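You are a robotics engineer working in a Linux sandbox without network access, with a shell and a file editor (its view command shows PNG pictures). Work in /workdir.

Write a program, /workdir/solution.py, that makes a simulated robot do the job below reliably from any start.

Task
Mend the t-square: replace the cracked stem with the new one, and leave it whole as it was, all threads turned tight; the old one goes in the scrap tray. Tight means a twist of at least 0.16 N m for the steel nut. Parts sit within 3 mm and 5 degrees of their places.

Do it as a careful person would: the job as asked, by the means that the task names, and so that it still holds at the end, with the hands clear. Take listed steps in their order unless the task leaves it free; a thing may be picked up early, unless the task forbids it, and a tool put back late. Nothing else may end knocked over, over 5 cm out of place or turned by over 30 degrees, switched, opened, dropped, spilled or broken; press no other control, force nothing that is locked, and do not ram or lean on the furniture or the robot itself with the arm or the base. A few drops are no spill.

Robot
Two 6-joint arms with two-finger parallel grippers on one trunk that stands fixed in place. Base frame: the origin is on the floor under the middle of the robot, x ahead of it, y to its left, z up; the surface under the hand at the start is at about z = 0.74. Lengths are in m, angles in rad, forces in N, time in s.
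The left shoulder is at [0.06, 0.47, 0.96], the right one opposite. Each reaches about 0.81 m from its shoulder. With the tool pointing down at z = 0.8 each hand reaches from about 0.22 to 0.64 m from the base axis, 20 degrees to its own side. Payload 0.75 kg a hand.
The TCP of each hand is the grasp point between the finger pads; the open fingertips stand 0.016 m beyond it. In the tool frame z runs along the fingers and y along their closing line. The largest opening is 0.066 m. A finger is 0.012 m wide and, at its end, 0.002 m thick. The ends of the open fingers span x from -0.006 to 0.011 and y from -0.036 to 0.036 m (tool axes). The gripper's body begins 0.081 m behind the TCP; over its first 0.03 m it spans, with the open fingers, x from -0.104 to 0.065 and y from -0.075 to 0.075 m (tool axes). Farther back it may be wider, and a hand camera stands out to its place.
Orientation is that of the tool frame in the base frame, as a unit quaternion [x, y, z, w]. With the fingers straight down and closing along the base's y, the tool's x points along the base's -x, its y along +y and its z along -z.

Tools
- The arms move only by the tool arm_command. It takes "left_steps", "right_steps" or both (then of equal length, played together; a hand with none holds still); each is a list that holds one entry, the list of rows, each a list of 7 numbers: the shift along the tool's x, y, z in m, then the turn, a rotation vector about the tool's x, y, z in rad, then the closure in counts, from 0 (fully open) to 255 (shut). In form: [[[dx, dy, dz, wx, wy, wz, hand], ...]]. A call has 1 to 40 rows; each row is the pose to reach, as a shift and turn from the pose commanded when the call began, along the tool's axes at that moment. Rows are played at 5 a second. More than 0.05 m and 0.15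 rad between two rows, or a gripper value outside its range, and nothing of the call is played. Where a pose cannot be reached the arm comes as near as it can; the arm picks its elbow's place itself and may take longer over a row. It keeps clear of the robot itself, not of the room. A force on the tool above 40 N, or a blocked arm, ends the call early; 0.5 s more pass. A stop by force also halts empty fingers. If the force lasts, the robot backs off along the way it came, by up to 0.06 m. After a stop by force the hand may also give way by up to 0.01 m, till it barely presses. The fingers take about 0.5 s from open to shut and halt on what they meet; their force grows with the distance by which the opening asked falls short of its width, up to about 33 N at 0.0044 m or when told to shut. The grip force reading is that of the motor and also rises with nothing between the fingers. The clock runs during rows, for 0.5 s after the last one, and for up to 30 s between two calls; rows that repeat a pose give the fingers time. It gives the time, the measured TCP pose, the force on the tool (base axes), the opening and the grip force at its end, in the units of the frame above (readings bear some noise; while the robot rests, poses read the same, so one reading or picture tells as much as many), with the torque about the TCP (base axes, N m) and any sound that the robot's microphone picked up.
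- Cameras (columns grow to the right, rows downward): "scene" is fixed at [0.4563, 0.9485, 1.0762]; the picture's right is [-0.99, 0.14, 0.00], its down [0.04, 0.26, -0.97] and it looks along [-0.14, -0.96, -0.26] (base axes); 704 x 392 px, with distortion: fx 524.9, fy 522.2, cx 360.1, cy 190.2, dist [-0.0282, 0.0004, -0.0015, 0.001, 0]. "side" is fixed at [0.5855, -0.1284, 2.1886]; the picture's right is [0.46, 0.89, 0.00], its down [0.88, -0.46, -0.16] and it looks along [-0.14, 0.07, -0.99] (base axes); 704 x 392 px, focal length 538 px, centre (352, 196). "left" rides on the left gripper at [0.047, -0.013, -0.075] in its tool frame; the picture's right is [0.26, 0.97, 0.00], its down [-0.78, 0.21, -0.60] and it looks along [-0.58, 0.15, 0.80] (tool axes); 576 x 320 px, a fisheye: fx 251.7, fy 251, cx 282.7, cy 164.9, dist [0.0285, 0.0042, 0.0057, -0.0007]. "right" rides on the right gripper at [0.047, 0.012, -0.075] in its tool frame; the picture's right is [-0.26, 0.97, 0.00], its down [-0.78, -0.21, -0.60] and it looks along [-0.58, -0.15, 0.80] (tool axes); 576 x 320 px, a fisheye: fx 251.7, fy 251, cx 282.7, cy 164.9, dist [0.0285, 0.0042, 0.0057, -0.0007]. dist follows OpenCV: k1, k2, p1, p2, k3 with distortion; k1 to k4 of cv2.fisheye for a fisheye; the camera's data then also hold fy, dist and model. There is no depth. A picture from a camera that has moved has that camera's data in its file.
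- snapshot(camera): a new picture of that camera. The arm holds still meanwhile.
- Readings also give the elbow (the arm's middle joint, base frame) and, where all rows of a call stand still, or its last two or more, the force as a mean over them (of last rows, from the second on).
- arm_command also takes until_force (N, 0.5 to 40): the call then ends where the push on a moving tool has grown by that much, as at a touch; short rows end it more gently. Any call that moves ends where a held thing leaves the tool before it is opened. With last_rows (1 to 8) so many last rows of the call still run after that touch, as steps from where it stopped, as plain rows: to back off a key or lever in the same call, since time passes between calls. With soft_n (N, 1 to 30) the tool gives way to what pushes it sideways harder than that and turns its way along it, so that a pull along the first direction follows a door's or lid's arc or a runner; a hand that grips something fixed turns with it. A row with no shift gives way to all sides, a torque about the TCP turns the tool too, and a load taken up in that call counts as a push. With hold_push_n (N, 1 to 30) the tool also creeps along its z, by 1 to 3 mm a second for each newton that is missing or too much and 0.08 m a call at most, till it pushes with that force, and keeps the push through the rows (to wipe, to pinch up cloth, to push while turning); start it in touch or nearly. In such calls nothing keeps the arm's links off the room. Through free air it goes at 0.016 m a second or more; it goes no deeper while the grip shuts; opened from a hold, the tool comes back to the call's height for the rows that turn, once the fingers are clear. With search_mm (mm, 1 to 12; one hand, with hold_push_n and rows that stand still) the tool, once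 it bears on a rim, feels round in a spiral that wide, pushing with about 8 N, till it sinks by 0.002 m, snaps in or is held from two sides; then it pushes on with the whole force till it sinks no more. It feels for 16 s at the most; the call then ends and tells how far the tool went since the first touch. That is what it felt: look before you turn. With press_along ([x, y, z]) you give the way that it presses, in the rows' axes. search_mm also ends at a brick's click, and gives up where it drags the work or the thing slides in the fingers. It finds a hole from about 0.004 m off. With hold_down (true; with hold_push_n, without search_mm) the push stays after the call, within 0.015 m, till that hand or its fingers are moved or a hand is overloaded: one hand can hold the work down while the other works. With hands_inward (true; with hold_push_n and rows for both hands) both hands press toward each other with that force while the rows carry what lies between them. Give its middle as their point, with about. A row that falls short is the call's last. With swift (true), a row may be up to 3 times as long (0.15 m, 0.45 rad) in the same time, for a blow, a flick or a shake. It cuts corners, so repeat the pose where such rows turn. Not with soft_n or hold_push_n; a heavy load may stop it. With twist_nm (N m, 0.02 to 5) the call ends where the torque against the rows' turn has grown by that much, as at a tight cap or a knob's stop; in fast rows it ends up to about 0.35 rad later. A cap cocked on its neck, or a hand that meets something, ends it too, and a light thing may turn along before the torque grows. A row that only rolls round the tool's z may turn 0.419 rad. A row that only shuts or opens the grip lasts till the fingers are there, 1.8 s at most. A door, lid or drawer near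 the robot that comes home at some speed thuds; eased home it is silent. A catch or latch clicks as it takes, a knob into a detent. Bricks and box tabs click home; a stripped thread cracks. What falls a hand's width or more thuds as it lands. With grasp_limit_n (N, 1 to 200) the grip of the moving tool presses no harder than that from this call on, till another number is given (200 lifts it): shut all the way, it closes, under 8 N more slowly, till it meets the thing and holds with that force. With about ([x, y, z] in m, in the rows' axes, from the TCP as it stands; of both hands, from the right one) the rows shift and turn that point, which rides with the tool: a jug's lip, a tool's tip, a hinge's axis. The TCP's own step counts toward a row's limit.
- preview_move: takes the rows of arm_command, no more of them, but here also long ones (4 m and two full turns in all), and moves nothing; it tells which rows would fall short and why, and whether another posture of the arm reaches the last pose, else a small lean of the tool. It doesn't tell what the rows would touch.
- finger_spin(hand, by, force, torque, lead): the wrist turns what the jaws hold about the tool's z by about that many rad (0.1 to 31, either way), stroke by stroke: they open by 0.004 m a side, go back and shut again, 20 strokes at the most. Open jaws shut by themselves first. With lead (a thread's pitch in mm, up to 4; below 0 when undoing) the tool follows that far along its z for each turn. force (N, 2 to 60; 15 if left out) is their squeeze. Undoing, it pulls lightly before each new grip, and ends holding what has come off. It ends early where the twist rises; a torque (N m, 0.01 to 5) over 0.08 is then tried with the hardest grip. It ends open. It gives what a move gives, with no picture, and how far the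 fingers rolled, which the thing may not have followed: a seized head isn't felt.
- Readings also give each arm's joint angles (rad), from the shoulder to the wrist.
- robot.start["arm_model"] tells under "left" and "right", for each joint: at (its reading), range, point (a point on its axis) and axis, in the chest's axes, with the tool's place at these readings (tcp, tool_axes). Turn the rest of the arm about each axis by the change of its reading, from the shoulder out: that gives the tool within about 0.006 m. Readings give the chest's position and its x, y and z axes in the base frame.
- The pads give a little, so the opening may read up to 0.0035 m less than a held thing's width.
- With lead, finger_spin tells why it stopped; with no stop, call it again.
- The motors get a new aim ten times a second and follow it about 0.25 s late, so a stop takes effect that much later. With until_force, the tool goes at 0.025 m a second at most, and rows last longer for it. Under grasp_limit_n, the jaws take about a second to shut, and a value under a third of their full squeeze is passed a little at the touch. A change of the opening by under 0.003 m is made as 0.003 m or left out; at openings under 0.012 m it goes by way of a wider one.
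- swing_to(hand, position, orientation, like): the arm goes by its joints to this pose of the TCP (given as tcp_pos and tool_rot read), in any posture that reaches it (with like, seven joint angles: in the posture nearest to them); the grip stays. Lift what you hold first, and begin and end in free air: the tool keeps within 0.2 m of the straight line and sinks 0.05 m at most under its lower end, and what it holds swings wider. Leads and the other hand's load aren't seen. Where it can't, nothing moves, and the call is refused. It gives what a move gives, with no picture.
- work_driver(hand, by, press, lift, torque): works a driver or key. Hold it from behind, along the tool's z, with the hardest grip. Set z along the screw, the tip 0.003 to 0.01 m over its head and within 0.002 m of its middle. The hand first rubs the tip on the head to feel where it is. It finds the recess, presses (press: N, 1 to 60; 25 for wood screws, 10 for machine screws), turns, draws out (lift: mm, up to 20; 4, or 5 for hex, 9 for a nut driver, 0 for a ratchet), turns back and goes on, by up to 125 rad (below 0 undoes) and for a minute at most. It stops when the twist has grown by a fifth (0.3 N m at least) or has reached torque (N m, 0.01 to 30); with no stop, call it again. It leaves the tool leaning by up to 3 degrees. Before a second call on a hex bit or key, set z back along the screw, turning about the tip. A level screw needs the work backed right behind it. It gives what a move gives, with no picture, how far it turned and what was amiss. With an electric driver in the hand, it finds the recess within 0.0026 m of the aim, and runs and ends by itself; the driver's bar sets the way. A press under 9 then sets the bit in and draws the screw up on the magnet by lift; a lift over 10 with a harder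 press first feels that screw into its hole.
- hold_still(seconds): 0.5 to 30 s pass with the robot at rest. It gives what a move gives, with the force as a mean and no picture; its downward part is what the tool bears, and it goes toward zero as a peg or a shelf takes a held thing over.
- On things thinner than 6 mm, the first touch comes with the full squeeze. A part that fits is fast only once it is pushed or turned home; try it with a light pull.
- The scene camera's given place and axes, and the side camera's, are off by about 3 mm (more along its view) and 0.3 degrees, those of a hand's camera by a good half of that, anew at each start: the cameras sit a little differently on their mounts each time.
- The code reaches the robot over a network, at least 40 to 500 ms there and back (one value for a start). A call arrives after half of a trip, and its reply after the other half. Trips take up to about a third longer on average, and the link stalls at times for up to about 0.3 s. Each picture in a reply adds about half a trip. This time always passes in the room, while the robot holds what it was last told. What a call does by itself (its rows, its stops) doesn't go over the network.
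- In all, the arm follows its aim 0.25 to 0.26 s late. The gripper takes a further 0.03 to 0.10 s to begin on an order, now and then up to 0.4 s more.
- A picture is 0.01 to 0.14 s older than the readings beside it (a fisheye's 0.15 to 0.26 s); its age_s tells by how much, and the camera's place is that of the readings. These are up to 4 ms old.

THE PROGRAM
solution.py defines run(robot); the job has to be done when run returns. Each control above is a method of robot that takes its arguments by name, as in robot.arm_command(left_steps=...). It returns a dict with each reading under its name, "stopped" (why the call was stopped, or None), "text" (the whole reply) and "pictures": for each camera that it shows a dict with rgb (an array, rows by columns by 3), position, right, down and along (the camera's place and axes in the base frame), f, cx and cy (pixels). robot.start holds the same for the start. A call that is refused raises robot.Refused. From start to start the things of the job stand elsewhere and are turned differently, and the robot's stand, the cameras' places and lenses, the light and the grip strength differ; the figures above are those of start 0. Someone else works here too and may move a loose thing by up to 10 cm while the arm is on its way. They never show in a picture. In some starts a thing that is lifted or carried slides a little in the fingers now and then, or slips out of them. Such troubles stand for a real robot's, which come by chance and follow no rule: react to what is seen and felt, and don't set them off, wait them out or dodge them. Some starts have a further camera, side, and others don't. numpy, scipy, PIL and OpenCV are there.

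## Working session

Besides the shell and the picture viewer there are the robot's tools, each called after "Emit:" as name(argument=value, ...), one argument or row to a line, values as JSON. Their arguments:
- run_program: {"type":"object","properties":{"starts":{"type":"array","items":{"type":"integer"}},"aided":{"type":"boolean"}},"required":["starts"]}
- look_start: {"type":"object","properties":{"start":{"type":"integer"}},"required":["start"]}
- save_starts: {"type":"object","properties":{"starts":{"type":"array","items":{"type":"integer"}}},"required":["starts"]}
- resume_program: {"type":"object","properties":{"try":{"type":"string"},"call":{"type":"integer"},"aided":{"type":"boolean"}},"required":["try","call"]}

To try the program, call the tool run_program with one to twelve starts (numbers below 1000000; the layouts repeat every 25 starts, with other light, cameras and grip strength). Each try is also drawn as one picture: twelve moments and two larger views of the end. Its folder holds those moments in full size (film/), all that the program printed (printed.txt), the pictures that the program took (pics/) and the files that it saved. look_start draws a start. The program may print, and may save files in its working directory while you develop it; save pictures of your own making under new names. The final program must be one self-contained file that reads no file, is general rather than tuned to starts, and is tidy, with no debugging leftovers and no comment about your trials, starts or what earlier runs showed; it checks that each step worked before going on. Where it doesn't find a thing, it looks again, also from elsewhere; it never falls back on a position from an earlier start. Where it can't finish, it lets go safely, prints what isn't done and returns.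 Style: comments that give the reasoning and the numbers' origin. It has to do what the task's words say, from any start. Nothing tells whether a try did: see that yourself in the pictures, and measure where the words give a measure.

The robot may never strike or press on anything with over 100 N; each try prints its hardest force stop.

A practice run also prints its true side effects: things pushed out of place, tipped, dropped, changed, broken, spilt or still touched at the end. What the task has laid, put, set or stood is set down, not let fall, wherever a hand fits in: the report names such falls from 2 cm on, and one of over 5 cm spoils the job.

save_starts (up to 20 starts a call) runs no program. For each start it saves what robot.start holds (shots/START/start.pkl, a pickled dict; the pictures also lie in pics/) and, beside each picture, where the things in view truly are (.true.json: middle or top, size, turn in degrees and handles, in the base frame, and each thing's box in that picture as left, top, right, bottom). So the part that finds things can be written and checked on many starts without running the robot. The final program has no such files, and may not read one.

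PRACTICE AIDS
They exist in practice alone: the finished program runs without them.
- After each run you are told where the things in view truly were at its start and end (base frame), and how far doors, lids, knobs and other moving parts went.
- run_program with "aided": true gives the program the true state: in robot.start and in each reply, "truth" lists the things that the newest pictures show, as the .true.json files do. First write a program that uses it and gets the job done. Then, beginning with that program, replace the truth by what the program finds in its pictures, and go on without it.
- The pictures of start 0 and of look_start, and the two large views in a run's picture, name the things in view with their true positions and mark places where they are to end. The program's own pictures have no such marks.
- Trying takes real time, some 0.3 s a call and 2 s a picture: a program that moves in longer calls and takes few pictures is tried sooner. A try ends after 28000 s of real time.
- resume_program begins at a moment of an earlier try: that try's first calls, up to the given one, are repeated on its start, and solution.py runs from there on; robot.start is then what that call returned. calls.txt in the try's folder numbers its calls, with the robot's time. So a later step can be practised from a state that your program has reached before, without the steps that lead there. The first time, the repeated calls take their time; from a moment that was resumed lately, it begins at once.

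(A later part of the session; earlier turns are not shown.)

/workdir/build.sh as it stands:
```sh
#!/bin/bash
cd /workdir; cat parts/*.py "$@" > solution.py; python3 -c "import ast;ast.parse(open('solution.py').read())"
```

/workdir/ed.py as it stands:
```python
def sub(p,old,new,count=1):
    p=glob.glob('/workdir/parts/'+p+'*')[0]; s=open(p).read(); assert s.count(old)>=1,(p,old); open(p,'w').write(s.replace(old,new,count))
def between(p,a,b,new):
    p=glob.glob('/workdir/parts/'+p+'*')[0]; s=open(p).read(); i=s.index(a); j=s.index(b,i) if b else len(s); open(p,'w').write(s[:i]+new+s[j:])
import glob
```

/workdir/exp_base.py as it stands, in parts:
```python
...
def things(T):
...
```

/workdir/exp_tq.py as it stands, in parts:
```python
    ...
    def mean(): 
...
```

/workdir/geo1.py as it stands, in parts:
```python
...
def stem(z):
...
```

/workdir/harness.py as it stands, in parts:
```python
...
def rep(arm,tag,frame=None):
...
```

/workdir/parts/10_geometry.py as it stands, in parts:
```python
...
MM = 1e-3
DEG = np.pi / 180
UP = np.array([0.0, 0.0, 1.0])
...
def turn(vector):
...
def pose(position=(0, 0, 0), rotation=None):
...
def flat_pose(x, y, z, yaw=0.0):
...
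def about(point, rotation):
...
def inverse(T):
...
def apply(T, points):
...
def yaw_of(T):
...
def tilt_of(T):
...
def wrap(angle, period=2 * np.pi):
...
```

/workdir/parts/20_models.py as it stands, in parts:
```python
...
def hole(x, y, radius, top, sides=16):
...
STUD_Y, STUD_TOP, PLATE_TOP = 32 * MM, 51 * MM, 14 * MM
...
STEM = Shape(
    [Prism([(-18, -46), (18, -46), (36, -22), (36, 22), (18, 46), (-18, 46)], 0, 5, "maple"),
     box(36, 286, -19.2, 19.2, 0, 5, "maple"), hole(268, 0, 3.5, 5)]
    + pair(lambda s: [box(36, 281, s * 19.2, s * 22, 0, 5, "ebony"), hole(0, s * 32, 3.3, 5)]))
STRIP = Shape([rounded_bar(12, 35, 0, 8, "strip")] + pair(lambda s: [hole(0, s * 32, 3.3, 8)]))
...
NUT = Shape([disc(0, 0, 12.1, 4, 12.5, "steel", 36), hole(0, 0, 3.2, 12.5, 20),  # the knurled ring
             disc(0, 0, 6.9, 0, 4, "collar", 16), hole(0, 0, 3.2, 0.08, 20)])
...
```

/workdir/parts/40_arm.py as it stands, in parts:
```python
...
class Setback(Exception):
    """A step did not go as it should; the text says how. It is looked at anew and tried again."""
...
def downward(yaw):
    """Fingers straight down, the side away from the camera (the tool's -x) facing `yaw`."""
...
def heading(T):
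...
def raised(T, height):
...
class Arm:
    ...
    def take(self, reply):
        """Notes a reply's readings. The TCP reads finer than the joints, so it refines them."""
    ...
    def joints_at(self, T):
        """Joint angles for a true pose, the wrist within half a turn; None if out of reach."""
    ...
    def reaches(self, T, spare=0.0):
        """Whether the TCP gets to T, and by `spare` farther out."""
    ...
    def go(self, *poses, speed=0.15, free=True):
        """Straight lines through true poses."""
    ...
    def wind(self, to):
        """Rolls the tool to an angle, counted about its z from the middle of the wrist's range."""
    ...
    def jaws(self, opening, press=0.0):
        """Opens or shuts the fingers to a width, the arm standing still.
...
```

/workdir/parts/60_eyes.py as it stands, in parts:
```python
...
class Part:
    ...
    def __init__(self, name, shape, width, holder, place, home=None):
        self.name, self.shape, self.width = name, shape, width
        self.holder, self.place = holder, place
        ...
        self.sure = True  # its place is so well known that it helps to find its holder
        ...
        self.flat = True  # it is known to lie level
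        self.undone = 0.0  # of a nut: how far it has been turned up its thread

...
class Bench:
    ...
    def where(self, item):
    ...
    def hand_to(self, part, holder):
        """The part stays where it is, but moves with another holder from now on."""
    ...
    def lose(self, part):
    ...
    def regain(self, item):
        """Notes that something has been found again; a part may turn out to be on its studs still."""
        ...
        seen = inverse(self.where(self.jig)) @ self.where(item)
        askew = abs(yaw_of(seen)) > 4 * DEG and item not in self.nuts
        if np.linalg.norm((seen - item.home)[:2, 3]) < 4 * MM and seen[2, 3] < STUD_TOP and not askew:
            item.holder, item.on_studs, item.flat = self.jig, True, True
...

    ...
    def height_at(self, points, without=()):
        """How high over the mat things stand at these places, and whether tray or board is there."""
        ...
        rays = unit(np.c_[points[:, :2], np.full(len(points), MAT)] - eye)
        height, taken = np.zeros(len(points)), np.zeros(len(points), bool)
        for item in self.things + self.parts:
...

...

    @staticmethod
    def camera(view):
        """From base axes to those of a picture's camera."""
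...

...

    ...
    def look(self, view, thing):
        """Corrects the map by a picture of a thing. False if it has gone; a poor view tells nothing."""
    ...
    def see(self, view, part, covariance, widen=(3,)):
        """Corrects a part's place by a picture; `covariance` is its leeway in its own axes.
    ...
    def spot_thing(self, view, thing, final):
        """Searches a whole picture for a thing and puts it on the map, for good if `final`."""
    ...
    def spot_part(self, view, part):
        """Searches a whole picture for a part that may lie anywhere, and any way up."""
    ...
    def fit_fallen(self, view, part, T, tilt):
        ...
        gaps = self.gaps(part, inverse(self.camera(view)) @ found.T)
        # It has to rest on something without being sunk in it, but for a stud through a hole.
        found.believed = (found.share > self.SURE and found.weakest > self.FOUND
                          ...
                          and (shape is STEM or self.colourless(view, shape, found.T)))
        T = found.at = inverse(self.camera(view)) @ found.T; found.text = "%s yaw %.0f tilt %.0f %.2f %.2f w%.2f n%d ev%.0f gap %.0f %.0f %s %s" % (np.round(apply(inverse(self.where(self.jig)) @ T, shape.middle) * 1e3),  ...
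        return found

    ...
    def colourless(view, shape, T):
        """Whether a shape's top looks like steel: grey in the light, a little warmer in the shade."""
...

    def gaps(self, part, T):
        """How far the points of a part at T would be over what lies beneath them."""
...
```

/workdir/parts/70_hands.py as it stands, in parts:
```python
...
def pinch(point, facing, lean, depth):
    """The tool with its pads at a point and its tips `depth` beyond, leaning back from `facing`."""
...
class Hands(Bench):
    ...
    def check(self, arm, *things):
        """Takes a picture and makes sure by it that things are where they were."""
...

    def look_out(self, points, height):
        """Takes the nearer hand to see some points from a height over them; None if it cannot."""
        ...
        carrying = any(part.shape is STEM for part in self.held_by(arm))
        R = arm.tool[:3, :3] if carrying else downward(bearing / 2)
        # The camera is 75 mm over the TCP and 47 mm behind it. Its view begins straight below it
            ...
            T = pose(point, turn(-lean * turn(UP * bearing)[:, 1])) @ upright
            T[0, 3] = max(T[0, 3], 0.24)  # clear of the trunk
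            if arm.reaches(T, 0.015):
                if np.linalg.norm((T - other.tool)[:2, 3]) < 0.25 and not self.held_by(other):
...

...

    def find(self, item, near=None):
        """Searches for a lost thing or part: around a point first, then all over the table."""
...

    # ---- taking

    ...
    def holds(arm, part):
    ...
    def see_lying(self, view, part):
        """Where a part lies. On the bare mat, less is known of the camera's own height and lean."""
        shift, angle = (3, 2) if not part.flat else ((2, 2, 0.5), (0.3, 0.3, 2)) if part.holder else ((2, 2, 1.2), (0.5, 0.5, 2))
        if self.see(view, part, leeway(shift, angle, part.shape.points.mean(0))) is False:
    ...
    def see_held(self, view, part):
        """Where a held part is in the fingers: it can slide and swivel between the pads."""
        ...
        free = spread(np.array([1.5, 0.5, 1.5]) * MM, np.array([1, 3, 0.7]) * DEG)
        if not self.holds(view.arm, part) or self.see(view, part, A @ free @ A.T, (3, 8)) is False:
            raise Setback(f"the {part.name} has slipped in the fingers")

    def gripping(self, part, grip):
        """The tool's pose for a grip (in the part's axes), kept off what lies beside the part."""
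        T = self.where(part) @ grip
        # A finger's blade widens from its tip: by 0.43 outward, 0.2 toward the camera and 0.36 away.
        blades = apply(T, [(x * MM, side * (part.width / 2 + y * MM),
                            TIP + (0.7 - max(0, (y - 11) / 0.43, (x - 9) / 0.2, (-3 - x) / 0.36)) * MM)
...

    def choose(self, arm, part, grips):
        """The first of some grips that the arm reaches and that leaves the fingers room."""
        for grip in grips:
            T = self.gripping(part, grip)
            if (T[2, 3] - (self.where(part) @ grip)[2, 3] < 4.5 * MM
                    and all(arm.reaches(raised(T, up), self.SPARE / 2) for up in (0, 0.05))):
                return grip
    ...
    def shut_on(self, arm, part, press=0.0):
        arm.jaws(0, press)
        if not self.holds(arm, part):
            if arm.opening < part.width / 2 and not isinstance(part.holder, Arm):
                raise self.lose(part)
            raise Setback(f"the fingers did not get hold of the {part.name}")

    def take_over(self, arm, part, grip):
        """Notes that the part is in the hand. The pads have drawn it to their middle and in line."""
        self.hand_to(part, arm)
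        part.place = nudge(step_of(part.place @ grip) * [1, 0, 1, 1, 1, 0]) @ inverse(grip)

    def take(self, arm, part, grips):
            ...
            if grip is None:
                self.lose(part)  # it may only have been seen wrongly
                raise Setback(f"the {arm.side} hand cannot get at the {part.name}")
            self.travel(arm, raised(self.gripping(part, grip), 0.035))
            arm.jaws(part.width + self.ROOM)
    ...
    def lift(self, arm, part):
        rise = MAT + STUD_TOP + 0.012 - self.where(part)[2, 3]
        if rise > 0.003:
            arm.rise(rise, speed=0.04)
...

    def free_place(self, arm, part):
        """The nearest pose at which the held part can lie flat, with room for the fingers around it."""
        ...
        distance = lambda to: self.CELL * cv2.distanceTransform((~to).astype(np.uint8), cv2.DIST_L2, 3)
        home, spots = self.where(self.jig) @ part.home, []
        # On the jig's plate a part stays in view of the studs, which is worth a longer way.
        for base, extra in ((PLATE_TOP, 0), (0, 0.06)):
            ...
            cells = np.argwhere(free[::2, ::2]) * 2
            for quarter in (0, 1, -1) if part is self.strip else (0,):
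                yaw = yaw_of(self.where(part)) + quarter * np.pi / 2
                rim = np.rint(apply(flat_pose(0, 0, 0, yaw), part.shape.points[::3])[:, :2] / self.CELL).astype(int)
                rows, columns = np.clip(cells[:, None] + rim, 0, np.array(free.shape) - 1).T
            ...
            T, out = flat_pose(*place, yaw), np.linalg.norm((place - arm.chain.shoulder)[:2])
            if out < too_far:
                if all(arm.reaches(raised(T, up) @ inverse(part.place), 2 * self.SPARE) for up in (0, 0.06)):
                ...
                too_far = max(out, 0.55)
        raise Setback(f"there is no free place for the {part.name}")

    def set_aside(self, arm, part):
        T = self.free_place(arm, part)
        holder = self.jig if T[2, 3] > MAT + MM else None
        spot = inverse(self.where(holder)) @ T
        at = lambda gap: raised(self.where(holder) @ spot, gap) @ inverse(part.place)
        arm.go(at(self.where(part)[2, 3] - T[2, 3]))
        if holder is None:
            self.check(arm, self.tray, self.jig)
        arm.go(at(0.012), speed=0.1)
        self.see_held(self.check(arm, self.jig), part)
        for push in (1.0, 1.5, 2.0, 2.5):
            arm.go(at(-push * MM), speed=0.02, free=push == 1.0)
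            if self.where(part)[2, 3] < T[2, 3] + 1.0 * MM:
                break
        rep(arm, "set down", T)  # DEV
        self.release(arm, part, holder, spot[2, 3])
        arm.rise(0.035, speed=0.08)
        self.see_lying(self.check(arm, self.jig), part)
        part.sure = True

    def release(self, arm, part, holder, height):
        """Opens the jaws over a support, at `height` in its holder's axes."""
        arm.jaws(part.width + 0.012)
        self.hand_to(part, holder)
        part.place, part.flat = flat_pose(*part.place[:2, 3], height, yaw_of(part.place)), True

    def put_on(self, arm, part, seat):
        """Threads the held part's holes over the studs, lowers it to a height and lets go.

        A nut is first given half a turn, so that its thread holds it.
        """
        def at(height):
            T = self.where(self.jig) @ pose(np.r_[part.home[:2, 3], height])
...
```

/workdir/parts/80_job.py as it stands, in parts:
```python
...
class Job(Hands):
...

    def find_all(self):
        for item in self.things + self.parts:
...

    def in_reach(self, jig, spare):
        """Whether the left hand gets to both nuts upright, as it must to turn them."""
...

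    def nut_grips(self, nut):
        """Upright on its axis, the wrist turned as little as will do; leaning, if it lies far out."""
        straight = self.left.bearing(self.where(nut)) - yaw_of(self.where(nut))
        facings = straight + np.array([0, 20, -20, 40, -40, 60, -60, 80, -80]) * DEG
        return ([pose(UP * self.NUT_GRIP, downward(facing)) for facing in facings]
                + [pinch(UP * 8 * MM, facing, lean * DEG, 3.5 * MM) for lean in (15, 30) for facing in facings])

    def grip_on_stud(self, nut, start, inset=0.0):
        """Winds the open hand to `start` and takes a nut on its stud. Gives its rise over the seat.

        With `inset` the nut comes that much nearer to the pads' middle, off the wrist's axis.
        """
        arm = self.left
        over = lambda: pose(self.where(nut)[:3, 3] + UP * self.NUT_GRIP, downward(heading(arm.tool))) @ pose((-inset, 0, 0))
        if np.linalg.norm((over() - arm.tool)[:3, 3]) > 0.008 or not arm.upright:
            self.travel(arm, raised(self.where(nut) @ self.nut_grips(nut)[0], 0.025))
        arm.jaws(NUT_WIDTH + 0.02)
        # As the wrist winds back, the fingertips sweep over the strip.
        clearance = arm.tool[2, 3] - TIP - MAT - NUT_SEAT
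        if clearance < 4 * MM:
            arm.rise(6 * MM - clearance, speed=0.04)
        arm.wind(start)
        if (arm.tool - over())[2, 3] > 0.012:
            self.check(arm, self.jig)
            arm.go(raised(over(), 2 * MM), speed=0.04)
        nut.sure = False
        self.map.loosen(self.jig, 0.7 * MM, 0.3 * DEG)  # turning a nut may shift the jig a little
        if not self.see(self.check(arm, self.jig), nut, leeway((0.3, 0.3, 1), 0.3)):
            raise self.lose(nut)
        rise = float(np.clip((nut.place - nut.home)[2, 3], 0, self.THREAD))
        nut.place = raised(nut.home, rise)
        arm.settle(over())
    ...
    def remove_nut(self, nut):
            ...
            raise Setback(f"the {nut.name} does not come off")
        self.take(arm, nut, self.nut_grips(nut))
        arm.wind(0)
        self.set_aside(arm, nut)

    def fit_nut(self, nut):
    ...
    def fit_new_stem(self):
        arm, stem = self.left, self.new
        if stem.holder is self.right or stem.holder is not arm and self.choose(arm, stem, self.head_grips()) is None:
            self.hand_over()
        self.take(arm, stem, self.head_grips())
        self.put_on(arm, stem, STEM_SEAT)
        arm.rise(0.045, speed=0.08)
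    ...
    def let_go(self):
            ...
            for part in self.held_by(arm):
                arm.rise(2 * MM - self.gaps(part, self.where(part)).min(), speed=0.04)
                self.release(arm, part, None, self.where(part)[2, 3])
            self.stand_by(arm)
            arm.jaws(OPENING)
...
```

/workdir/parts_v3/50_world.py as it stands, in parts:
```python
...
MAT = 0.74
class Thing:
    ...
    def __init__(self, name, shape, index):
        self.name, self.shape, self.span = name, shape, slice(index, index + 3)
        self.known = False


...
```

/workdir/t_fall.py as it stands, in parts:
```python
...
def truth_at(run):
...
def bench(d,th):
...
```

View /workdir/v/a.png

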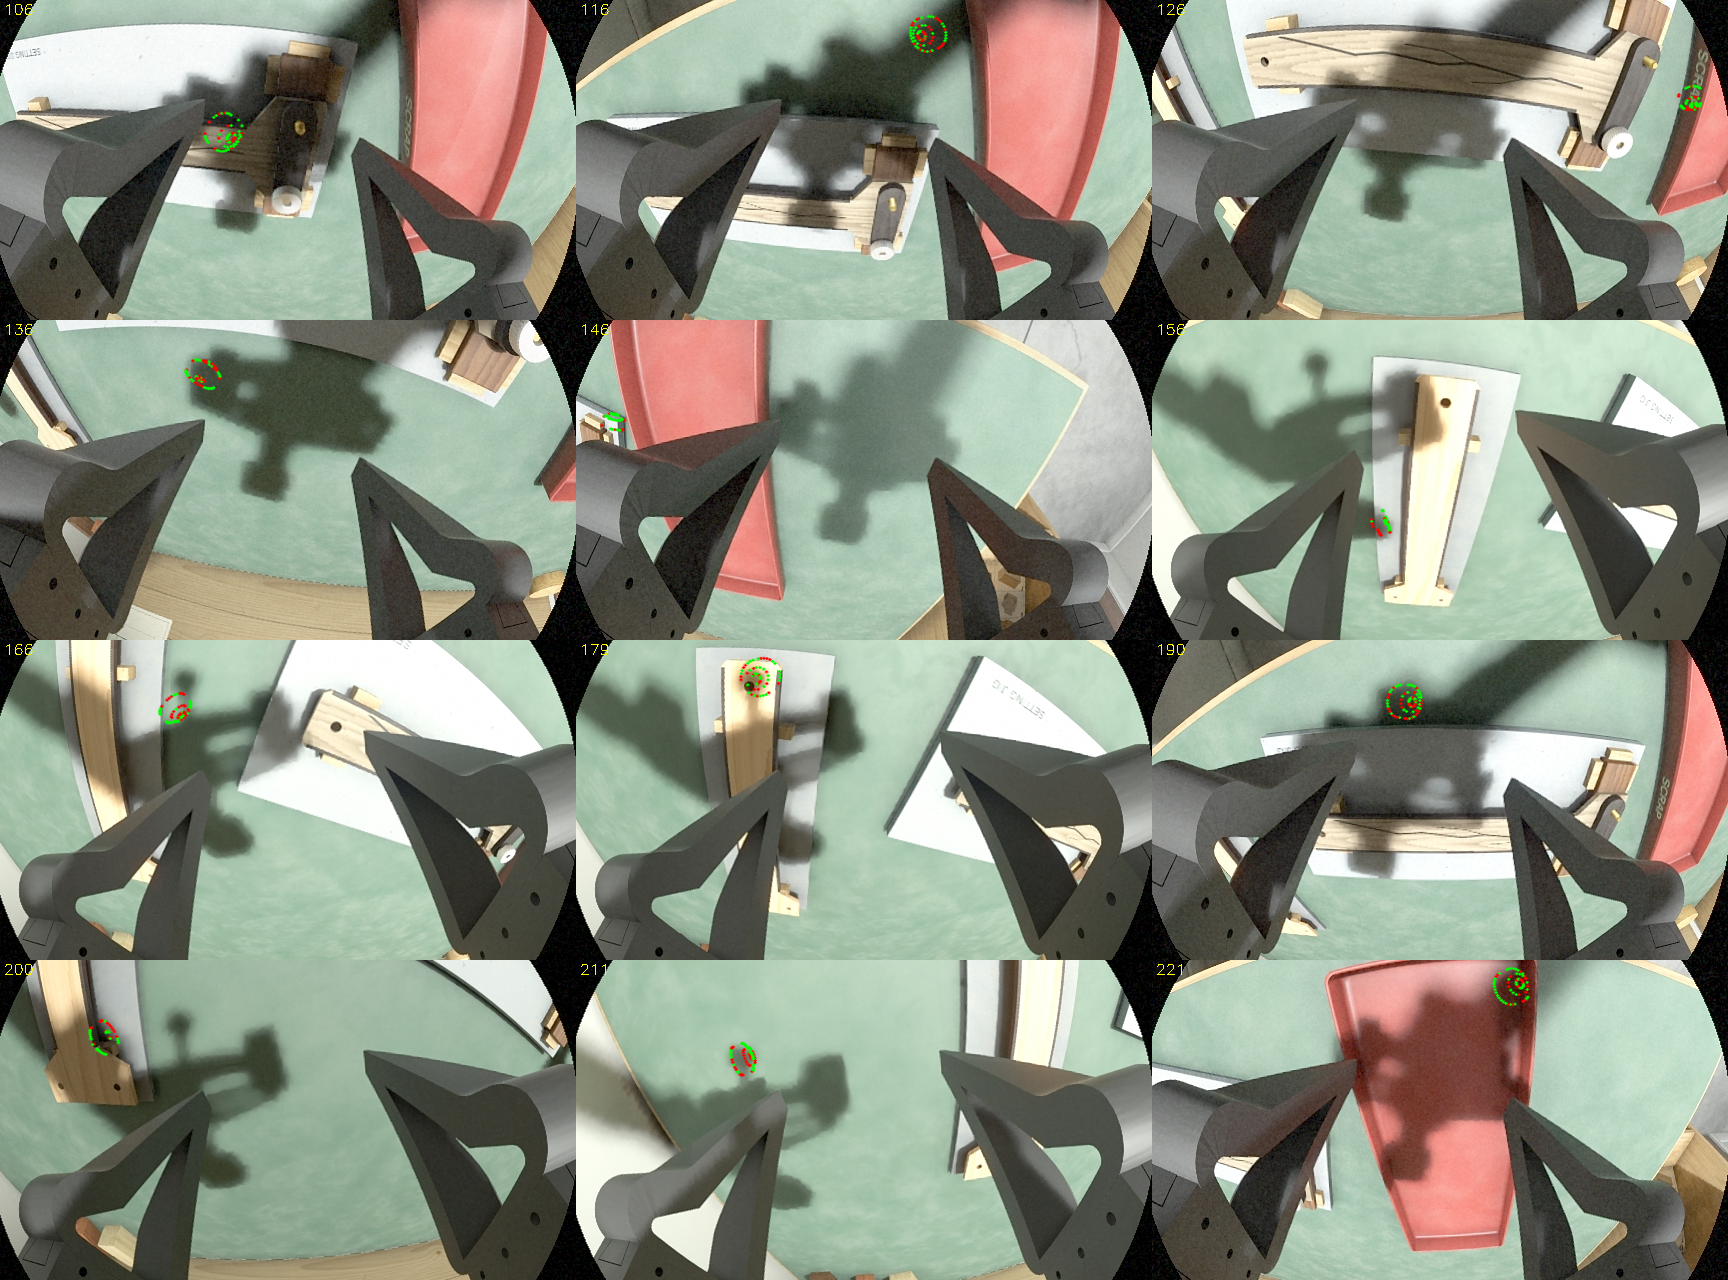

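```bash
cd /workdir && cat > /tmp/e1.py <<'EOF'
from ed import *
# --- acceptance
between('60','        # It has to rest on something without being sunk','        T = found.at','''        # Shadows, lettering and wood grain match up to two thirds of a small outline.
        share, evidence = {NUT: (0.72, 80), STRIP: (0.66, 90), STEM: (self.SURE, 60)}[shape]
        # It has to rest on something without being sunk in it, but for a stud through a hole.
        found.believed = (found.share > share and found.evidence > evidence and found.weakest > self.FOUND
                          and gaps.min() < 7 * MM and np.percentile(gaps, 8) > -6 * MM)
''')
sub('60',' self.colourless(view, shape, found.T), "BELIEVED"',' "", "BELIEVED"')
between('60','    @staticmethod\n    def colourless','    def gaps','')
sub('60','''        self.undone = 0.0  # of a nut''','''        self.missed = 0  # how often it could not be found, or not be got at
        self.undone = 0.0  # of a nut''')
sub('50','''        self.known = False
''','''        self.known, self.missed = False, 0
''')
sub('60','''        askew = abs(yaw_of(seen)) > 4 * DEG and item not in self.nuts
''','''        askew = tilt_of(seen) > 20 * DEG or abs(yaw_of(seen)) > 4 * DEG and item not in self.nuts
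''')
# --- search
sub('70','def look_out(self, points, height):','def look_out(self, points, height, turned=0.0):')
sub('70','downward(bearing / 2)','downward(bearing / 2 + turned)')
sub('70','''            T[0, 3] = max(T[0, 3], 0.24)  # clear of the trunk
''','''            # The hand stays clear of the trunk, and of what stands at the ends of the table.
            T[:2, 3] = max(T[0, 3], 0.24), np.clip(T[1, 3], -0.48, 0.48)
''')
between('70','    def find(self, item','    # ---- taking','''    def spot(self, view, item, final):
        if view is None:
            return False
        if item in self.things:
            return self.spot_thing(view, item, final)
        self.look(view, self.jig)
        return self.spot_part(view, item)

    def find(self, item, near=None):
        """Searches for a lost thing or part: around a point first, then all over the table."""
        small = item.shape in (NUT, STRIP)
        outline = lambda: apply(self.where(item), item.shape.points)
        near = outline().mean(0)[:2] if near is None else np.array(near)
        height = 0.1 if small else 0.22  # a nut has to be some 25 pixels wide to be told from other things
        around = [near + 0.08 * np.array([np.cos(a), np.sin(a)]) for a in np.arange(6) * np.pi / 3]
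        table = [np.array([x, y]) for x in np.arange(0.34, 0.7, 1.2 * height) for y in np.arange(-0.45, 0.46, 0.15)]
        for point in [near] + around + sorted(table, key=lambda p: np.linalg.norm(p - near)):
            if not self.spot(self.look_out([[*point, MAT + 0.02]], height), item, False):
                continue
            # It has to show again in a picture aimed straight at it. A small thing has to do so at
            # the same place and from another side, where the hand's shadow falls differently.
            for turned in (1, -1) if small else (0,):
                before = outline().mean(0)
                if (self.spot(self.look_out(outline(), 0.85 * height, turned), item, True)
                        and not (small and np.linalg.norm(outline().mean(0) - before) > 0.012)):
                    return self.regain(item)
        item.missed += 1
        raise Setback(f"the {item.name} is nowhere to be seen")

''')
# --- clearance
between('70','    def gripping(self','    def choose','''    def intrusion(self, T, part):
        """How far the hand at T, open around a part, reaches down into other things."""
        # A finger's blade widens from its tip: by 0.43 outward, 0.2 toward the camera and 0.36 away.
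        blades = [(x, side * (part.width / 2 / MM + y), 16.7 - max(0, (y - 11) / 0.43, (x - 9) / 0.2, (-3 - x) / 0.36))
                  for x in range(-15, 16, 3) for y in range(3, 28, 4) for side in (1, -1)]
        body = [(x, y, -71) for x in np.linspace(-104, 65, 12) for y in np.linspace(-75, 75, 11)]  # with 10 mm to spare
        points = apply(T, np.array(blades + body) * MM)
        return max(0, (MAT + self.height_at(points, [part])[0] - points[:, 2]).max() + 0.3 * MM)

    def gripping(self, part, grip):
        """The tool's pose for a grip (in the part's axes), kept off what lies beside the part."""
        T = self.where(part) @ grip
        return raised(T, self.intrusion(T, part))

''')
sub('70','''            T = self.gripping(part, grip)
            if (T[2, 3] - (self.where(part) @ grip)[2, 3] < 4.5 * MM
''','''            T = self.where(part) @ grip
            if (self.intrusion(T, part) < 4.5 * MM
''')
sub('70','''                self.lose(part)  # it may only have been seen wrongly
''','''                self.lose(part)  # it may only have been seen wrongly
                part.missed += 1
''')
sub('70','''        rise = MAT + STUD_TOP + 0.012 - self.where(part)[2, 3]
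        if rise''','''        head = part.shape.points[part.shape.points[:, 0] < 0.05]
        rise = MAT + STUD_TOP + 0.012 - apply(self.where(part), head)[:, 2].min()
        if rise''')
sub('70','shift, angle = (3, 2) if not part.flat','shift, angle = (3, 5 if part in self.nuts else 2) if not part.flat')
EOF
python3 /tmp/e1.py && ./build.sh harness.py && (timeout 250 python3 t_fall.py 025_start15 first 104 230 4 | grep -c BELIEVED; grep -n "DROP\|REGAIN\|SETBACK" runs/025_start1[456]/notes.txt | cut -c1-170 | head -40)
```

```text
2
runs/025_start14/notes.txt:62:[83] DROP first nut [ 6.56 -7.23 66.  ] [-7.49 -4.33 -3.74]
runs/025_start14/notes.txt:63:[83] SETBACK dropped on purpose
runs/025_start14/notes.txt:540:[142] SETBACK the first nut is nowhere to be seen
runs/025_start14/notes.txt:779:[170] REGAIN first nut [ 21.98 -11.32  35.99] yaw 54 tilt 5 flat False studs False TRUE [(array([ 0.48,  1.25, 32.  ]), 0, 0), (array([ 19.
runs/025_start14/notes.txt:782:[173] SETBACK the first nut is not where it was
runs/025_start14/notes.txt:1259:[230] SETBACK the first nut is nowhere to be seen
runs/025_start14/notes.txt:1736:[286] SETBACK the first nut is nowhere to be seen
runs/025_start14/notes.txt:2213:[342] SETBACK the first nut is nowhere to be seen
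runs/025_start14/notes.txt:2690:[398] SETBACK the first nut is nowhere to be seen
runs/025_start14/notes.txt:3184:[456] SETBACK the first nut is nowhere to be seen
runs/025_start14/notes.txt:3678:[514] SETBACK the first nut is nowhere to be seen
runs/025_start14/notes.txt:4155:[570] SETBACK the first nut is nowhere to be seen
runs/025_start14/notes.txt:4632:[626] SETBACK the first nut is nowhere to be seen
runs/025_start14/notes.txt:5109:[682] SETBACK the first nut is nowhere to be seen
runs/025_start14/notes.txt:5603:[740] SETBACK the first nut is nowhere to be seen
runs/025_start14/notes.txt:6080:[796] SETBACK the first nut is nowhere to be seen
runs/025_start15/notes.txt:62:[79] DROP first nut [  0.71 -30.27  66.  ] [-0.94  2.13 -2.83]
runs/025_start15/notes.txt:63:[79] SETBACK dropped on purpose
runs/025_start15/notes.txt:98:[86] REGAIN first nut [ 0.84 -0.07 41.43] yaw 103 tilt 0 flat False studs False TRUE [(array([ 0.3 ,  2.27, 32.  ]), 0, 0), (array([ 1.51,  
runs/025_start15/notes.txt:107:[100] DROP first nut [ 19.36 -39.71  66.  ] [  4.02 -11.47  10.31]
runs/025_start15/notes.txt:108:[100] SETBACK dropped on purpose
runs/025_start15/notes.txt:619:[164] SETBACK the first nut is nowhere to be seen
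runs/025_start15/notes.txt:1130:[229] SETBACK the first nut is nowhere to be seen
runs/025_start15/notes.txt:1623:[293] SETBACK the first nut is nowhere to be seen
runs/025_start15/notes.txt:2117:[356] SETBACK the first nut is nowhere to be seen
runs/025_start15/notes.txt:2579:[412] SETBACK the right arm did not get there (stopped in row 10 (right hand): the force on the tool passed its limit at 41 N (the reading
runs/025_start15/notes.txt:2600:[415] SETBACK the right arm did not get there (stopped in row 3 (right hand): the force on the tool passed its limit at 53 N (the readings
runs/025_start15/notes.txt:2621:[418] SETBACK the right arm did not get there (stopped in row 3 (right hand): the force on the tool passed its limit at 56 N (the readings
runs/025_start15/notes.txt:2624:[419] SETBACK the right arm did not get there (stopped in row 5 (right hand): the arm was blocked (hand on something outside); the command
runs/025_start15/notes.txt:2645:[422] SETBACK the right arm did not get there (stopped in row 3 (right hand): the force on the tool passed its limit at 55 N (the readings
runs/025_start15/notes.txt:2648:[423] SETBACK the right arm did not get there (stopped in row 5 (right hand): the arm was blocked (hand on something outside); the command
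runs/025_start15/notes.txt:2669:[426] SETBACK the right arm did not get there (stopped in row 2 (right hand): the force on the tool passed its limit at 53 N (the readings
runs/025_start15/notes.txt:2672:[427] SETBACK the right arm did not get there (stopped in row 5 (right hand): the arm was blocked (hand on something outside); the command
runs/025_start16/notes.txt:62:[83] DROP first nut [-17.72 -11.76  66.  ] [ -8.66  13.27 -12.29]
runs/025_start16/notes.txt:63:[83] SETBACK dropped on purpose
runs/025_start16/notes.txt:268:[110] REGAIN first nut [-57.13 -23.48   6.26] yaw 90 tilt 0 flat True studs False TRUE [(array([ 1.,  1., 32.]), 0, 0), (array([-57., -23.,
runs/025_start16/notes.txt:269:[110] SETBACK the left hand cannot get at the first nut
runs/025_start16/notes.txt:355:[120] REGAIN first nut [-57.05 -23.5    6.26] yaw 90 tilt 0 flat True studs False TRUE [(array([ 1.,  1., 32.]), 0, 0), (array([-57., -23.,
runs/025_start16/notes.txt:356:[120] SETBACK the left hand cannot get at the first nut
runs/025_start16/notes.txt:731:[164] REGAIN first nut [-57.06 -23.6    6.26] yaw 90 tilt 0 flat True studs False TRUE [(array([ 1.,  1., 32.]), 0, 0), (array([-57., -23.,
```

```bash
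cd /workdir && cat > /tmp/e2.py <<'EOF'
from ed import *
sub('70','''        small = item.shape in (NUT, STRIP)
''','''        if item.missed > 3:
            raise Setback(f"the {item.name} is given up")
        small = item.shape in (NUT, STRIP)
''')
sub('70','''        if not self.holds(view.arm, part) or self.see(view, part, A @ free @ A.T, (3, 8)) is False:
''','''        if not self.holds(view.arm, part) or self.see(view, part, A @ free @ A.T, (3, 8)) is False:
            part.missed += 1
''')
sub('70','''        self.hand_to(part, arm)
''','''        self.hand_to(part, arm)
        part.missed = 0
''')
between('70','    def free_place(','        height, taken','''    def overtilt(self, place):
        """By how much a part is tilted in the fingers beyond what a lean of the hand makes up for."""
        swivel = np.arctan2(-place[0, 2], -place[2, 2])
        # The hand's body stands out less on the camera's side, so it can lean farther that way.
        return swivel - np.clip(swivel, -25 * DEG, 45 * DEG)

    def laying(self, part):
        """The tool's pose, over a level spot, that lays the held part there as level as can be."""
        level = about(apply(part.place, part.shape.middle), turn((0, -self.overtilt(part.place), 0))) @ part.place
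        return raised(inverse(level), -apply(inverse(level) @ part.place, part.shape.points)[:, 2].min())

    def free_place(self, arm, part):
        """The nearest spot where the held part can lie flat, with room for the hand around it."""
''')
sub('70','''        home, spots = self.where(self.jig) @ part.home, []
''','''        home, laying, spots = self.where(self.jig) @ part.home, self.laying(part), []
''')
sub('70','''            for quarter in (0, 1, -1) if part is self.strip else (0,):
                yaw = yaw_of(self.where(part)) + quarter * np.pi / 2
''','''            for quarter in (0, 1, -1):
                yaw = yaw_of(arm.tool @ inverse(laying)) + quarter * np.pi / 2
''')
between('70','            if out < too_far:','        raise Setback(f"there is no free','''            if out < too_far and self.intrusion(T @ laying, part) < 3 * MM:
                if all(arm.reaches(raised(T @ laying, up), 2 * self.SPARE) for up in (0, 0.06)):
                    return T
                too_far = max(out, 0.55)
''')
between('70','    def set_aside(','    def release(','''    def set_aside(self, arm, part):
        """Lays the held part on a free spot. If it cannot be laid level, it has to be found anew."""
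        T = self.free_place(arm, part)
        holder = self.jig if T[2, 3] > MAT + MM else None
        spot = inverse(self.where(holder)) @ T
        at = lambda gap: raised(self.where(holder) @ spot @ self.laying(part), gap)
        arm.go(at((arm.tool - at(0))[2, 3]))
        if holder is None:
            self.check(arm, self.tray, self.jig)
        arm.go(at(0.012), speed=0.1)
        self.see_held(self.check(arm, self.jig), part)
        for push in (1.0, 1.5, 2.0, 2.5):
            arm.go(at(-push * MM), speed=0.02, free=push == 1.0)
            if (arm.tool - at(0))[2, 3] < 1.0 * MM:
                break
        rep(arm, "set down", T)  # DEV
        tilted = abs(self.overtilt(part.place)) > 25 * DEG  # a nut rights itself from up to 40 degrees
        self.release(arm, part, holder, spot[2, 3])
        arm.rise(0.035, speed=0.08)
        if tilted:
            self.lose(part)
        else:
            self.see_lying(self.check(arm, self.jig), part)
            part.sure = True

    def lay_down(self, arm, part):
        """Lowers the held part onto whatever is beneath it, and lets go."""
        arm.rise(2 * MM - self.gaps(part, self.where(part)).min(), speed=0.04)
        arm.jaws(part.width + 0.012)
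        self.lose(part)

''')
sub('70','''        part.place, part.flat = flat_pose(*part.place[:2, 3], height, yaw_of(part.place)), True
''','''        middle = part.shape.middle
        part.place = flat_pose(*apply(part.place, middle)[:2], height, yaw_of(part.place)) @ pose(-middle * [1, 1, 0])
        part.flat = True
''')
sub('70','''                if not self.holds(arm, part):
                    self.lose(part)
            if not self.held_by''','''                if not self.holds(arm, part):
                    self.lose(part)
                elif part.missed > 1:  # there is no telling how it lies in the fingers
                    self.lay_down(arm, part)
            if not self.held_by''')
# --- job
between('80','    def find_all(','    def in_reach(','''    def put_off(self, item):
        """A fallen nut that is not found or got at may lie under the old stem; it waits till that is gone."""
        return (item in self.nuts and item.missed > 1 and item.undone > self.THREAD
                and self.old.holder is not self.tray)

    def find_all(self):
        for item in self.things + self.parts:
            if (item.lost if item in self.parts else not item.known) and not self.put_off(item):
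                self.find(item)

''')
between('80','    def nut_grips(','    def grip_on_stud(','''    def nut_grips(self, nut):
        """Across the ring, however the nut lies, with the hand leaning by 30 degrees at most.

        First come the grips from which it can be laid level, then those with the least leans.
        """
        T, grips = self.where(nut), []
        bearing = self.left.bearing(T)
        for facing in bearing - yaw_of(T) + np.arange(0, 360, 10) * DEG:
            for swivel in np.arange(-165, 166, 15) * DEG:
                grip = (pinch(UP * 8 * MM, facing, swivel, 3.5 * MM) if swivel
                        else pose(UP * self.NUT_GRIP, downward(facing)))
                lean = np.pi - tilt_of(T @ grip)
                if lean < 31 * DEG:
                    cost = 10 * abs(self.overtilt(inverse(grip))) + swivel**2 + 2 * lean**2
                    grips.append((cost + 0.01 * abs(wrap(heading(T @ grip) - bearing)), grip))
        return [grip for _, grip in sorted(grips, key=lambda entry: entry[0])]

    def put_by(self, nut):
        """Stands a loose nut upright on a free spot; one that has toppled, in up to three goes."""
        arm = self.left
        for _ in range(4):
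            self.take(arm, nut, self.nut_grips(nut))
            if arm.upright:
                arm.wind(0)
            self.set_aside(arm, nut)
            if not nut.lost:
                return
            self.find(nut)
        raise Setback(f"the {nut.name} cannot be stood up")

''')
sub('80','''        self.take(arm, nut, self.nut_grips(nut))
        arm.wind(0)
        self.set_aside(arm, nut)
''','''        if not self.put_off(nut):
            self.put_by(nut)
''')
sub('80','''                self.set_aside(arm, nut)
                self.take(arm, nut''','''                self.put_by(nut)
                self.take(arm, nut''')
sub('80','''        arm, stem = self.left, self.new
        if stem.holder is self.right''','''        arm, stem = self.left, self.new
        for nut in self.nuts:
            if not nut.sure:
                self.put_by(nut)
        if stem.holder is self.right''')
sub('80','''                arm.rise(2 * MM - self.gaps(part, self.where(part)).min(), speed=0.04)
                self.release(arm, part, None, self.where(part)[2, 3])
''','''                self.lay_down(arm, part)
''')
EOF
python3 /tmp/e2.py && ./build.sh harness.py drops.py && python3 - <<'EOF'
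from t_fall import *
d,TH=truth_at('025_start16'); th=TH[110]; B=bench(d,th); nut=B.nuts[0]
B.bare[:]=True
for name,P in (('gap',pose((-.057,-.0235,0))),('side',pose((.08,-.06,.014+.0121),turn((np.pi/2,0,0)))),('upside',pose((.08,-.06,.014+.0125),turn((np.pi,0,0)))),('tilt',pose((.02,-.011,.036),turn((0,44*DEG,0))))):
    nut.holder=None; nut.place=B.where(B.jig)@P; t=time.time(); gs=B.nut_grips(nut); g=B.choose(B.left,nut,gs)
    if g is None: print(name,None); continue
    T=B.where(nut)@g; print(name,len(gs),[i for i,x in enumerate(gs) if x is g],'lean %.0f'%(180-tilt_of(T)/DEG),'head %.0f'%(heading(T)/DEG),'over %.0f'%(B.overtilt(inverse(g))/DEG),'intr %.1f'%(B.intrusion(T,nut)*1e3),'%.1fs'%(time.time()-t))
    B.left.q=B.left.joints_at(raised(T,.05)); nut.holder=B.left; nut.place=inverse(g); t=time.time(); S=B.free_place(B.left,nut); H=S@B.laying(nut)
    print('   ',(inverse(B.where(B.jig))@S)[:3,3]*1e3,'lean %.0f head %.0f'%(180-tilt_of(H)/DEG,heading(H)/DEG),'nut tilt %.0f'%(tilt_of(H@nut.place)/DEG),'low %.1f'%((apply(H@nut.place,NUT.points)[:,2].min()-MAT)*1e3),'%.1fs'%(time.time()-t))
EOF
```

```text
gap 180 [10] lean 0 head -91 over 0 intr 0.0 0.1s
    [ 62. -60.  14.] lean 0 head -91 nut tilt 0 low 14.0 0.6s
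side 44 [0] lean 30 head 177 over 15 intr 0.0 0.0s
    [ 62. -60.  14.] lean 45 head -94 nut tilt 15 low 14.0 0.5s
upside 144 [13] lean 30 head 15 over 105 intr 2.4 0.1s
    [ 62. -60.  14.] lean 45 head 4 nut tilt 105 low 14.0 0.5s
tilt 62 [0] lean 14 head -87 over 0 intr 0.0 0.0s
    [ 62. -60.  14.] lean 30 head -86 nut tilt 0 low 14.0 0.5s
```

```bash
cd /workdir && sed -i 's/^SEED=0/SEED=1/; s/^COUNT=.*/COUNT={"first nut":3,"second nut":3,"clamp strip":3,"cracked stem":1,"new stem":0}/' drops.py && ./build.sh harness.py drops.py
```

```text
(no output)
```

Emit:
run_program(
  starts=[14,16,17,18],
  aided=true,
)

```text
start 14: the program ran to its end; ended at 408 s after 231 calls; force stops 0; side effects: none; picture: runs/027_start14/film.png
truly, at the start (base frame, m): setting jig middle [0.623, 0.06, 0.754], turned -55.0 degrees; walnut square head middle [0.543, 0.175, 0.772], turned -55.0 degrees; new stem middle [0.528, -0.242, 0.762], turned -176.0 degrees; clamp strip middle [0.543, 0.175, 0.777], turned -55.0 degrees; steel nut middle [0.517, 0.157, 0.787], turned -55.0 degrees; steel nut middle [0.569, 0.193, 0.787], turned -55.0 degrees; cracked stem middle [0.62, 0.065, 0.771], turned -55.0 degrees; scrap tray top [0.566, 0.371, 0.744], turned 8.0 degrees; spare stem board middle [0.528, -0.242, 0.75], turned -176.0 degrees; scrap tray middle [0.566, 0.371, 0.755], turned 8.0 degrees
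truly, at the end (base frame, m): 
setback: dropped on purpose
setback: the left arm cannot reach [0.55 0.12 0.81]
setback: the left arm cannot reach [0.53 0.15 0.8 ]
setback: dropped on purpose
setback: the left arm cannot follow a way that it needs
setback: the left arm cannot follow a way that it needs
setback: the left arm cannot follow a way that it needs
setback: the left arm cannot follow a way that it needs
setback: the left arm cannot follow a way that it needs
setback: the left arm cannot follow a way that it needs
setback: the left arm cannot follow a way that it needs
setback: the left arm cannot follow a way that it needs
setback: the left arm cannot follow a way that it needs
setback: the left arm cannot follow a way that it needs
setback: the left arm cannot follow a way that it needs
setback: the left arm cannot follow a way that it needs
setback: the left arm cannot follow a way that it needs
not done: take off the second nut; take off the clamp strip; lay the cracked stem in the scrap tray

start 16: the program ran to its end; ended at 1993 s after 655 calls; force stops 0; side effects: none; picture: runs/027_start16/film.png
truly, at the start (base frame, m): setting jig middle [0.422, -0.02, 0.754], turned -90.0 degrees; walnut square head middle [0.422, 0.12, 0.772], turned -90.0 degrees; new stem middle [0.526, -0.317, 0.762], turned -162.0 degrees; clamp strip middle [0.422, 0.12, 0.777], turned -90.0 degrees; steel nut middle [0.39, 0.12, 0.787], turned -90.0 degrees; steel nut middle [0.454, 0.12, 0.787], turned -90.0 degrees; cracked stem middle [0.422, -0.014, 0.771], turned -90.0 degrees; scrap tray top [0.501, 0.265, 0.744], turned 2.0 degrees; scrap tray middle [0.501, 0.265, 0.755], turned 2.0 degrees
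truly, at the end (base frame, m): setting jig middle [0.422, -0.02, 0.754], turned -90.0 degrees; walnut square head middle [0.423, 0.119, 0.772], turned -90.0 degrees; new stem middle [0.526, -0.317, 0.762], turned -162.0 degrees; clamp strip middle [0.465, 0.173, 0.744], turned -89.0 degrees; steel nut middle [0.96, 0.431, 0.752], turned 42.0 degrees; steel nut middle [0.481, 0.057, 0.76], turned 80.0 degrees; cracked stem middle [0.422, -0.015, 0.771], turned -90.0 degrees; scrap tray top [0.501, 0.266, 0.744], turned 2.0 degrees; scrap tray middle [0.501, 0.266, 0.755], turned 2.0 degrees; spare stem board middle [0.526, -0.317, 0.75], turned -162.0 degrees
setback: dropped on purpose
setback: the first nut is nowhere to be seen
setback: the first nut is nowhere to be seen
setback: dropped on purpose
setback: dropped on purpose
setback: dropped on purpose
setback: dropped on purpose
setback: dropped on purpose
setback: dropped on purpose
setback: the clamp strip is nowhere to be seen
setback: the clamp strip is nowhere to be seen
setback: the left hand cannot get at the clamp strip
setback: the left hand cannot get at the clamp strip
setback: the clamp strip is given up
setback: the clamp strip is given up
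setback: the clamp strip is given up
setback: the clamp strip is given up
setback: the clamp strip is given up
setback: the clamp strip is given up
setback: the clamp strip is given up
not done: take off the clamp strip; lay the cracked stem in the scrap tray

start 17: the program ran to its end; ended at 3022 s after 829 calls; force stops 0; side effects: none; picture: runs/027_start17/film.png
truly, at the start (base frame, m): setting jig middle [0.504, 0.077, 0.754], turned -80.0 degrees; walnut square head middle [0.48, 0.215, 0.772], turned -80.0 degrees; new stem middle [0.484, -0.255, 0.762], turned -163.0 degrees; clamp strip middle [0.48, 0.215, 0.777], turned -80.0 degrees; steel nut middle [0.449, 0.209, 0.787], turned -80.0 degrees; steel nut middle [0.512, 0.22, 0.787], turned -80.0 degrees; cracked stem middle [0.503, 0.083, 0.771], turned -80.0 degrees; scrap tray top [0.451, 0.36, 0.744], turned 3.0 degrees; scrap tray middle [0.451, 0.36, 0.755], turned 3.0 degrees; spare stem board middle [0.484, -0.255, 0.75], turned -163.0 degrees
truly, at the end (base frame, m): setting jig middle [0.505, 0.077, 0.754], turned -80.0 degrees; walnut square head middle [0.481, 0.214, 0.772], turned -80.0 degrees; new stem middle [0.484, -0.255, 0.762], turned -163.0 degrees; clamp strip middle [0.392, 0.277, 0.752], turned -84.0 degrees; steel nut middle [0.431, 0.144, 0.76], turned -91.0 degrees; steel nut middle [0.447, 0.097, 0.766], turned 90.0 degrees; cracked stem middle [0.505, 0.082, 0.771], turned -80.0 degrees; scrap tray top [0.451, 0.36, 0.744], turned 3.0 degrees; scrap tray middle [0.451, 0.36, 0.755], turned 3.0 degrees; spare stem board middle [0.484, -0.255, 0.75], turned -163.0 degrees
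setback: dropped on purpose
setback: the left arm cannot reach [0.42 0.19 0.8 ]
setback: the left arm cannot reach [0.46 0.23 0.8 ]
setback: dropped on purpose
setback: the left arm cannot reach [0.52 0.23 0.8 ]
setback: the left arm cannot reach [0.53 0.21 0.8 ]
setback: the second nut is nowhere to be seen
setback: the second nut is nowhere to be seen
setback: dropped on purpose
setback: the clamp strip is nowhere to be seen
setback: the clamp strip is nowhere to be seen
setback: the left arm cannot follow a way that it needs
setback: the left hand cannot get at the clamp strip
setback: the left arm cannot follow a way that it needs
setback: the left arm cannot follow a way that it needs
setback: the clamp strip is nowhere to be seen
setback: the clamp strip is given up
setback: the clamp strip is given up
setback: the clamp strip is given up
setback: the clamp strip is given up
setback: the clamp strip is given up
setback: the clamp strip is given up
not done: take off the clamp strip; lay the cracked stem in the scrap tray

start 18: the program ran to its end; ended at 1274 s after 467 calls; force stops 0; side effects: none; picture: runs/027_start18/film.png
truly, at the start (base frame, m): setting jig middle [0.455, -0.051, 0.754], turned -77.0 degrees; walnut square head middle [0.424, 0.086, 0.772], turned -77.0 degrees; new stem middle [0.527, -0.359, 0.762], turned -177.0 degrees; clamp strip middle [0.424, 0.086, 0.777], turned -77.0 degrees; steel nut middle [0.393, 0.079, 0.787], turned -77.0 degrees; steel nut middle [0.456, 0.093, 0.787], turned -77.0 degrees; cracked stem middle [0.454, -0.045, 0.771], turned -77.0 degrees; scrap tray top [0.509, 0.285, 0.744], turned -8.0 degrees; spare stem board middle [0.527, -0.359, 0.75], turned -177.0 degrees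; scrap tray middle [0.509, 0.285, 0.755], turned -8.0 degrees
truly, at the end (base frame, m): setting jig middle [0.458, -0.055, 0.754], turned -78.0 degrees; walnut square head middle [0.428, 0.082, 0.772], turned -78.0 degrees; new stem middle [0.527, -0.359, 0.762], turned -177.0 degrees; clamp strip middle [0.409, 0.126, 0.75], turned -78.0 degrees; steel nut middle [0.382, 0.015, 0.766], turned -108.0 degrees; steel nut middle [0.504, 0.032, 0.76], turned 119.0 degrees; cracked stem middle [0.457, -0.049, 0.771], turned -78.0 degrees; scrap tray top [0.509, 0.287, 0.744], turned -9.0 degrees; scrap tray middle [0.509, 0.287, 0.755], turned -9.0 degrees; spare stem board middle [0.527, -0.359, 0.75], turned -177.0 degrees
setback: dropped on purpose
setback: dropped on purpose
solution.py:2129: RuntimeWarning: invalid value encountered in arccos
  note('REGAIN',item.name,apply(T,(0.134*(item.shape is STEM),0,top/2))*1e3,'yaw %.0f tilt %.0f'%(yaw_of(T)/DEG,np.arccos(min(T[2,2],1))/DEG),'flat',item.flat,'studs',item.on_studs,'TRUE',rel(item))
setback: the left arm cannot reach [0.41 0.08 0.8 ]
setback: the first nut is nowhere to be seen
setback: the first nut is nowhere to be seen
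setback: dropped on purpose
setback: the left arm cannot reach [0.42 0.16 0.8 ]
setback: the left arm cannot reach [0.46 0.09 0.8 ]
setback: dropped on purpose
setback: dropped on purpose
setback: the left hand cannot get at the clamp strip
setback: the left hand cannot get at the clamp strip
setback: the left hand cannot get at the clamp strip
setback: the left hand cannot get at the clamp strip
setback: the clamp strip is given up
setback: the clamp strip is given up
setback: the clamp strip is given up
setback: the clamp strip is given up
setback: the clamp strip is given up
setback: the clamp strip is given up
setback: the clamp strip is given up
setback: the clamp strip is given up
not done: take off the clamp strip; lay the cracked stem in the scrap tray
```

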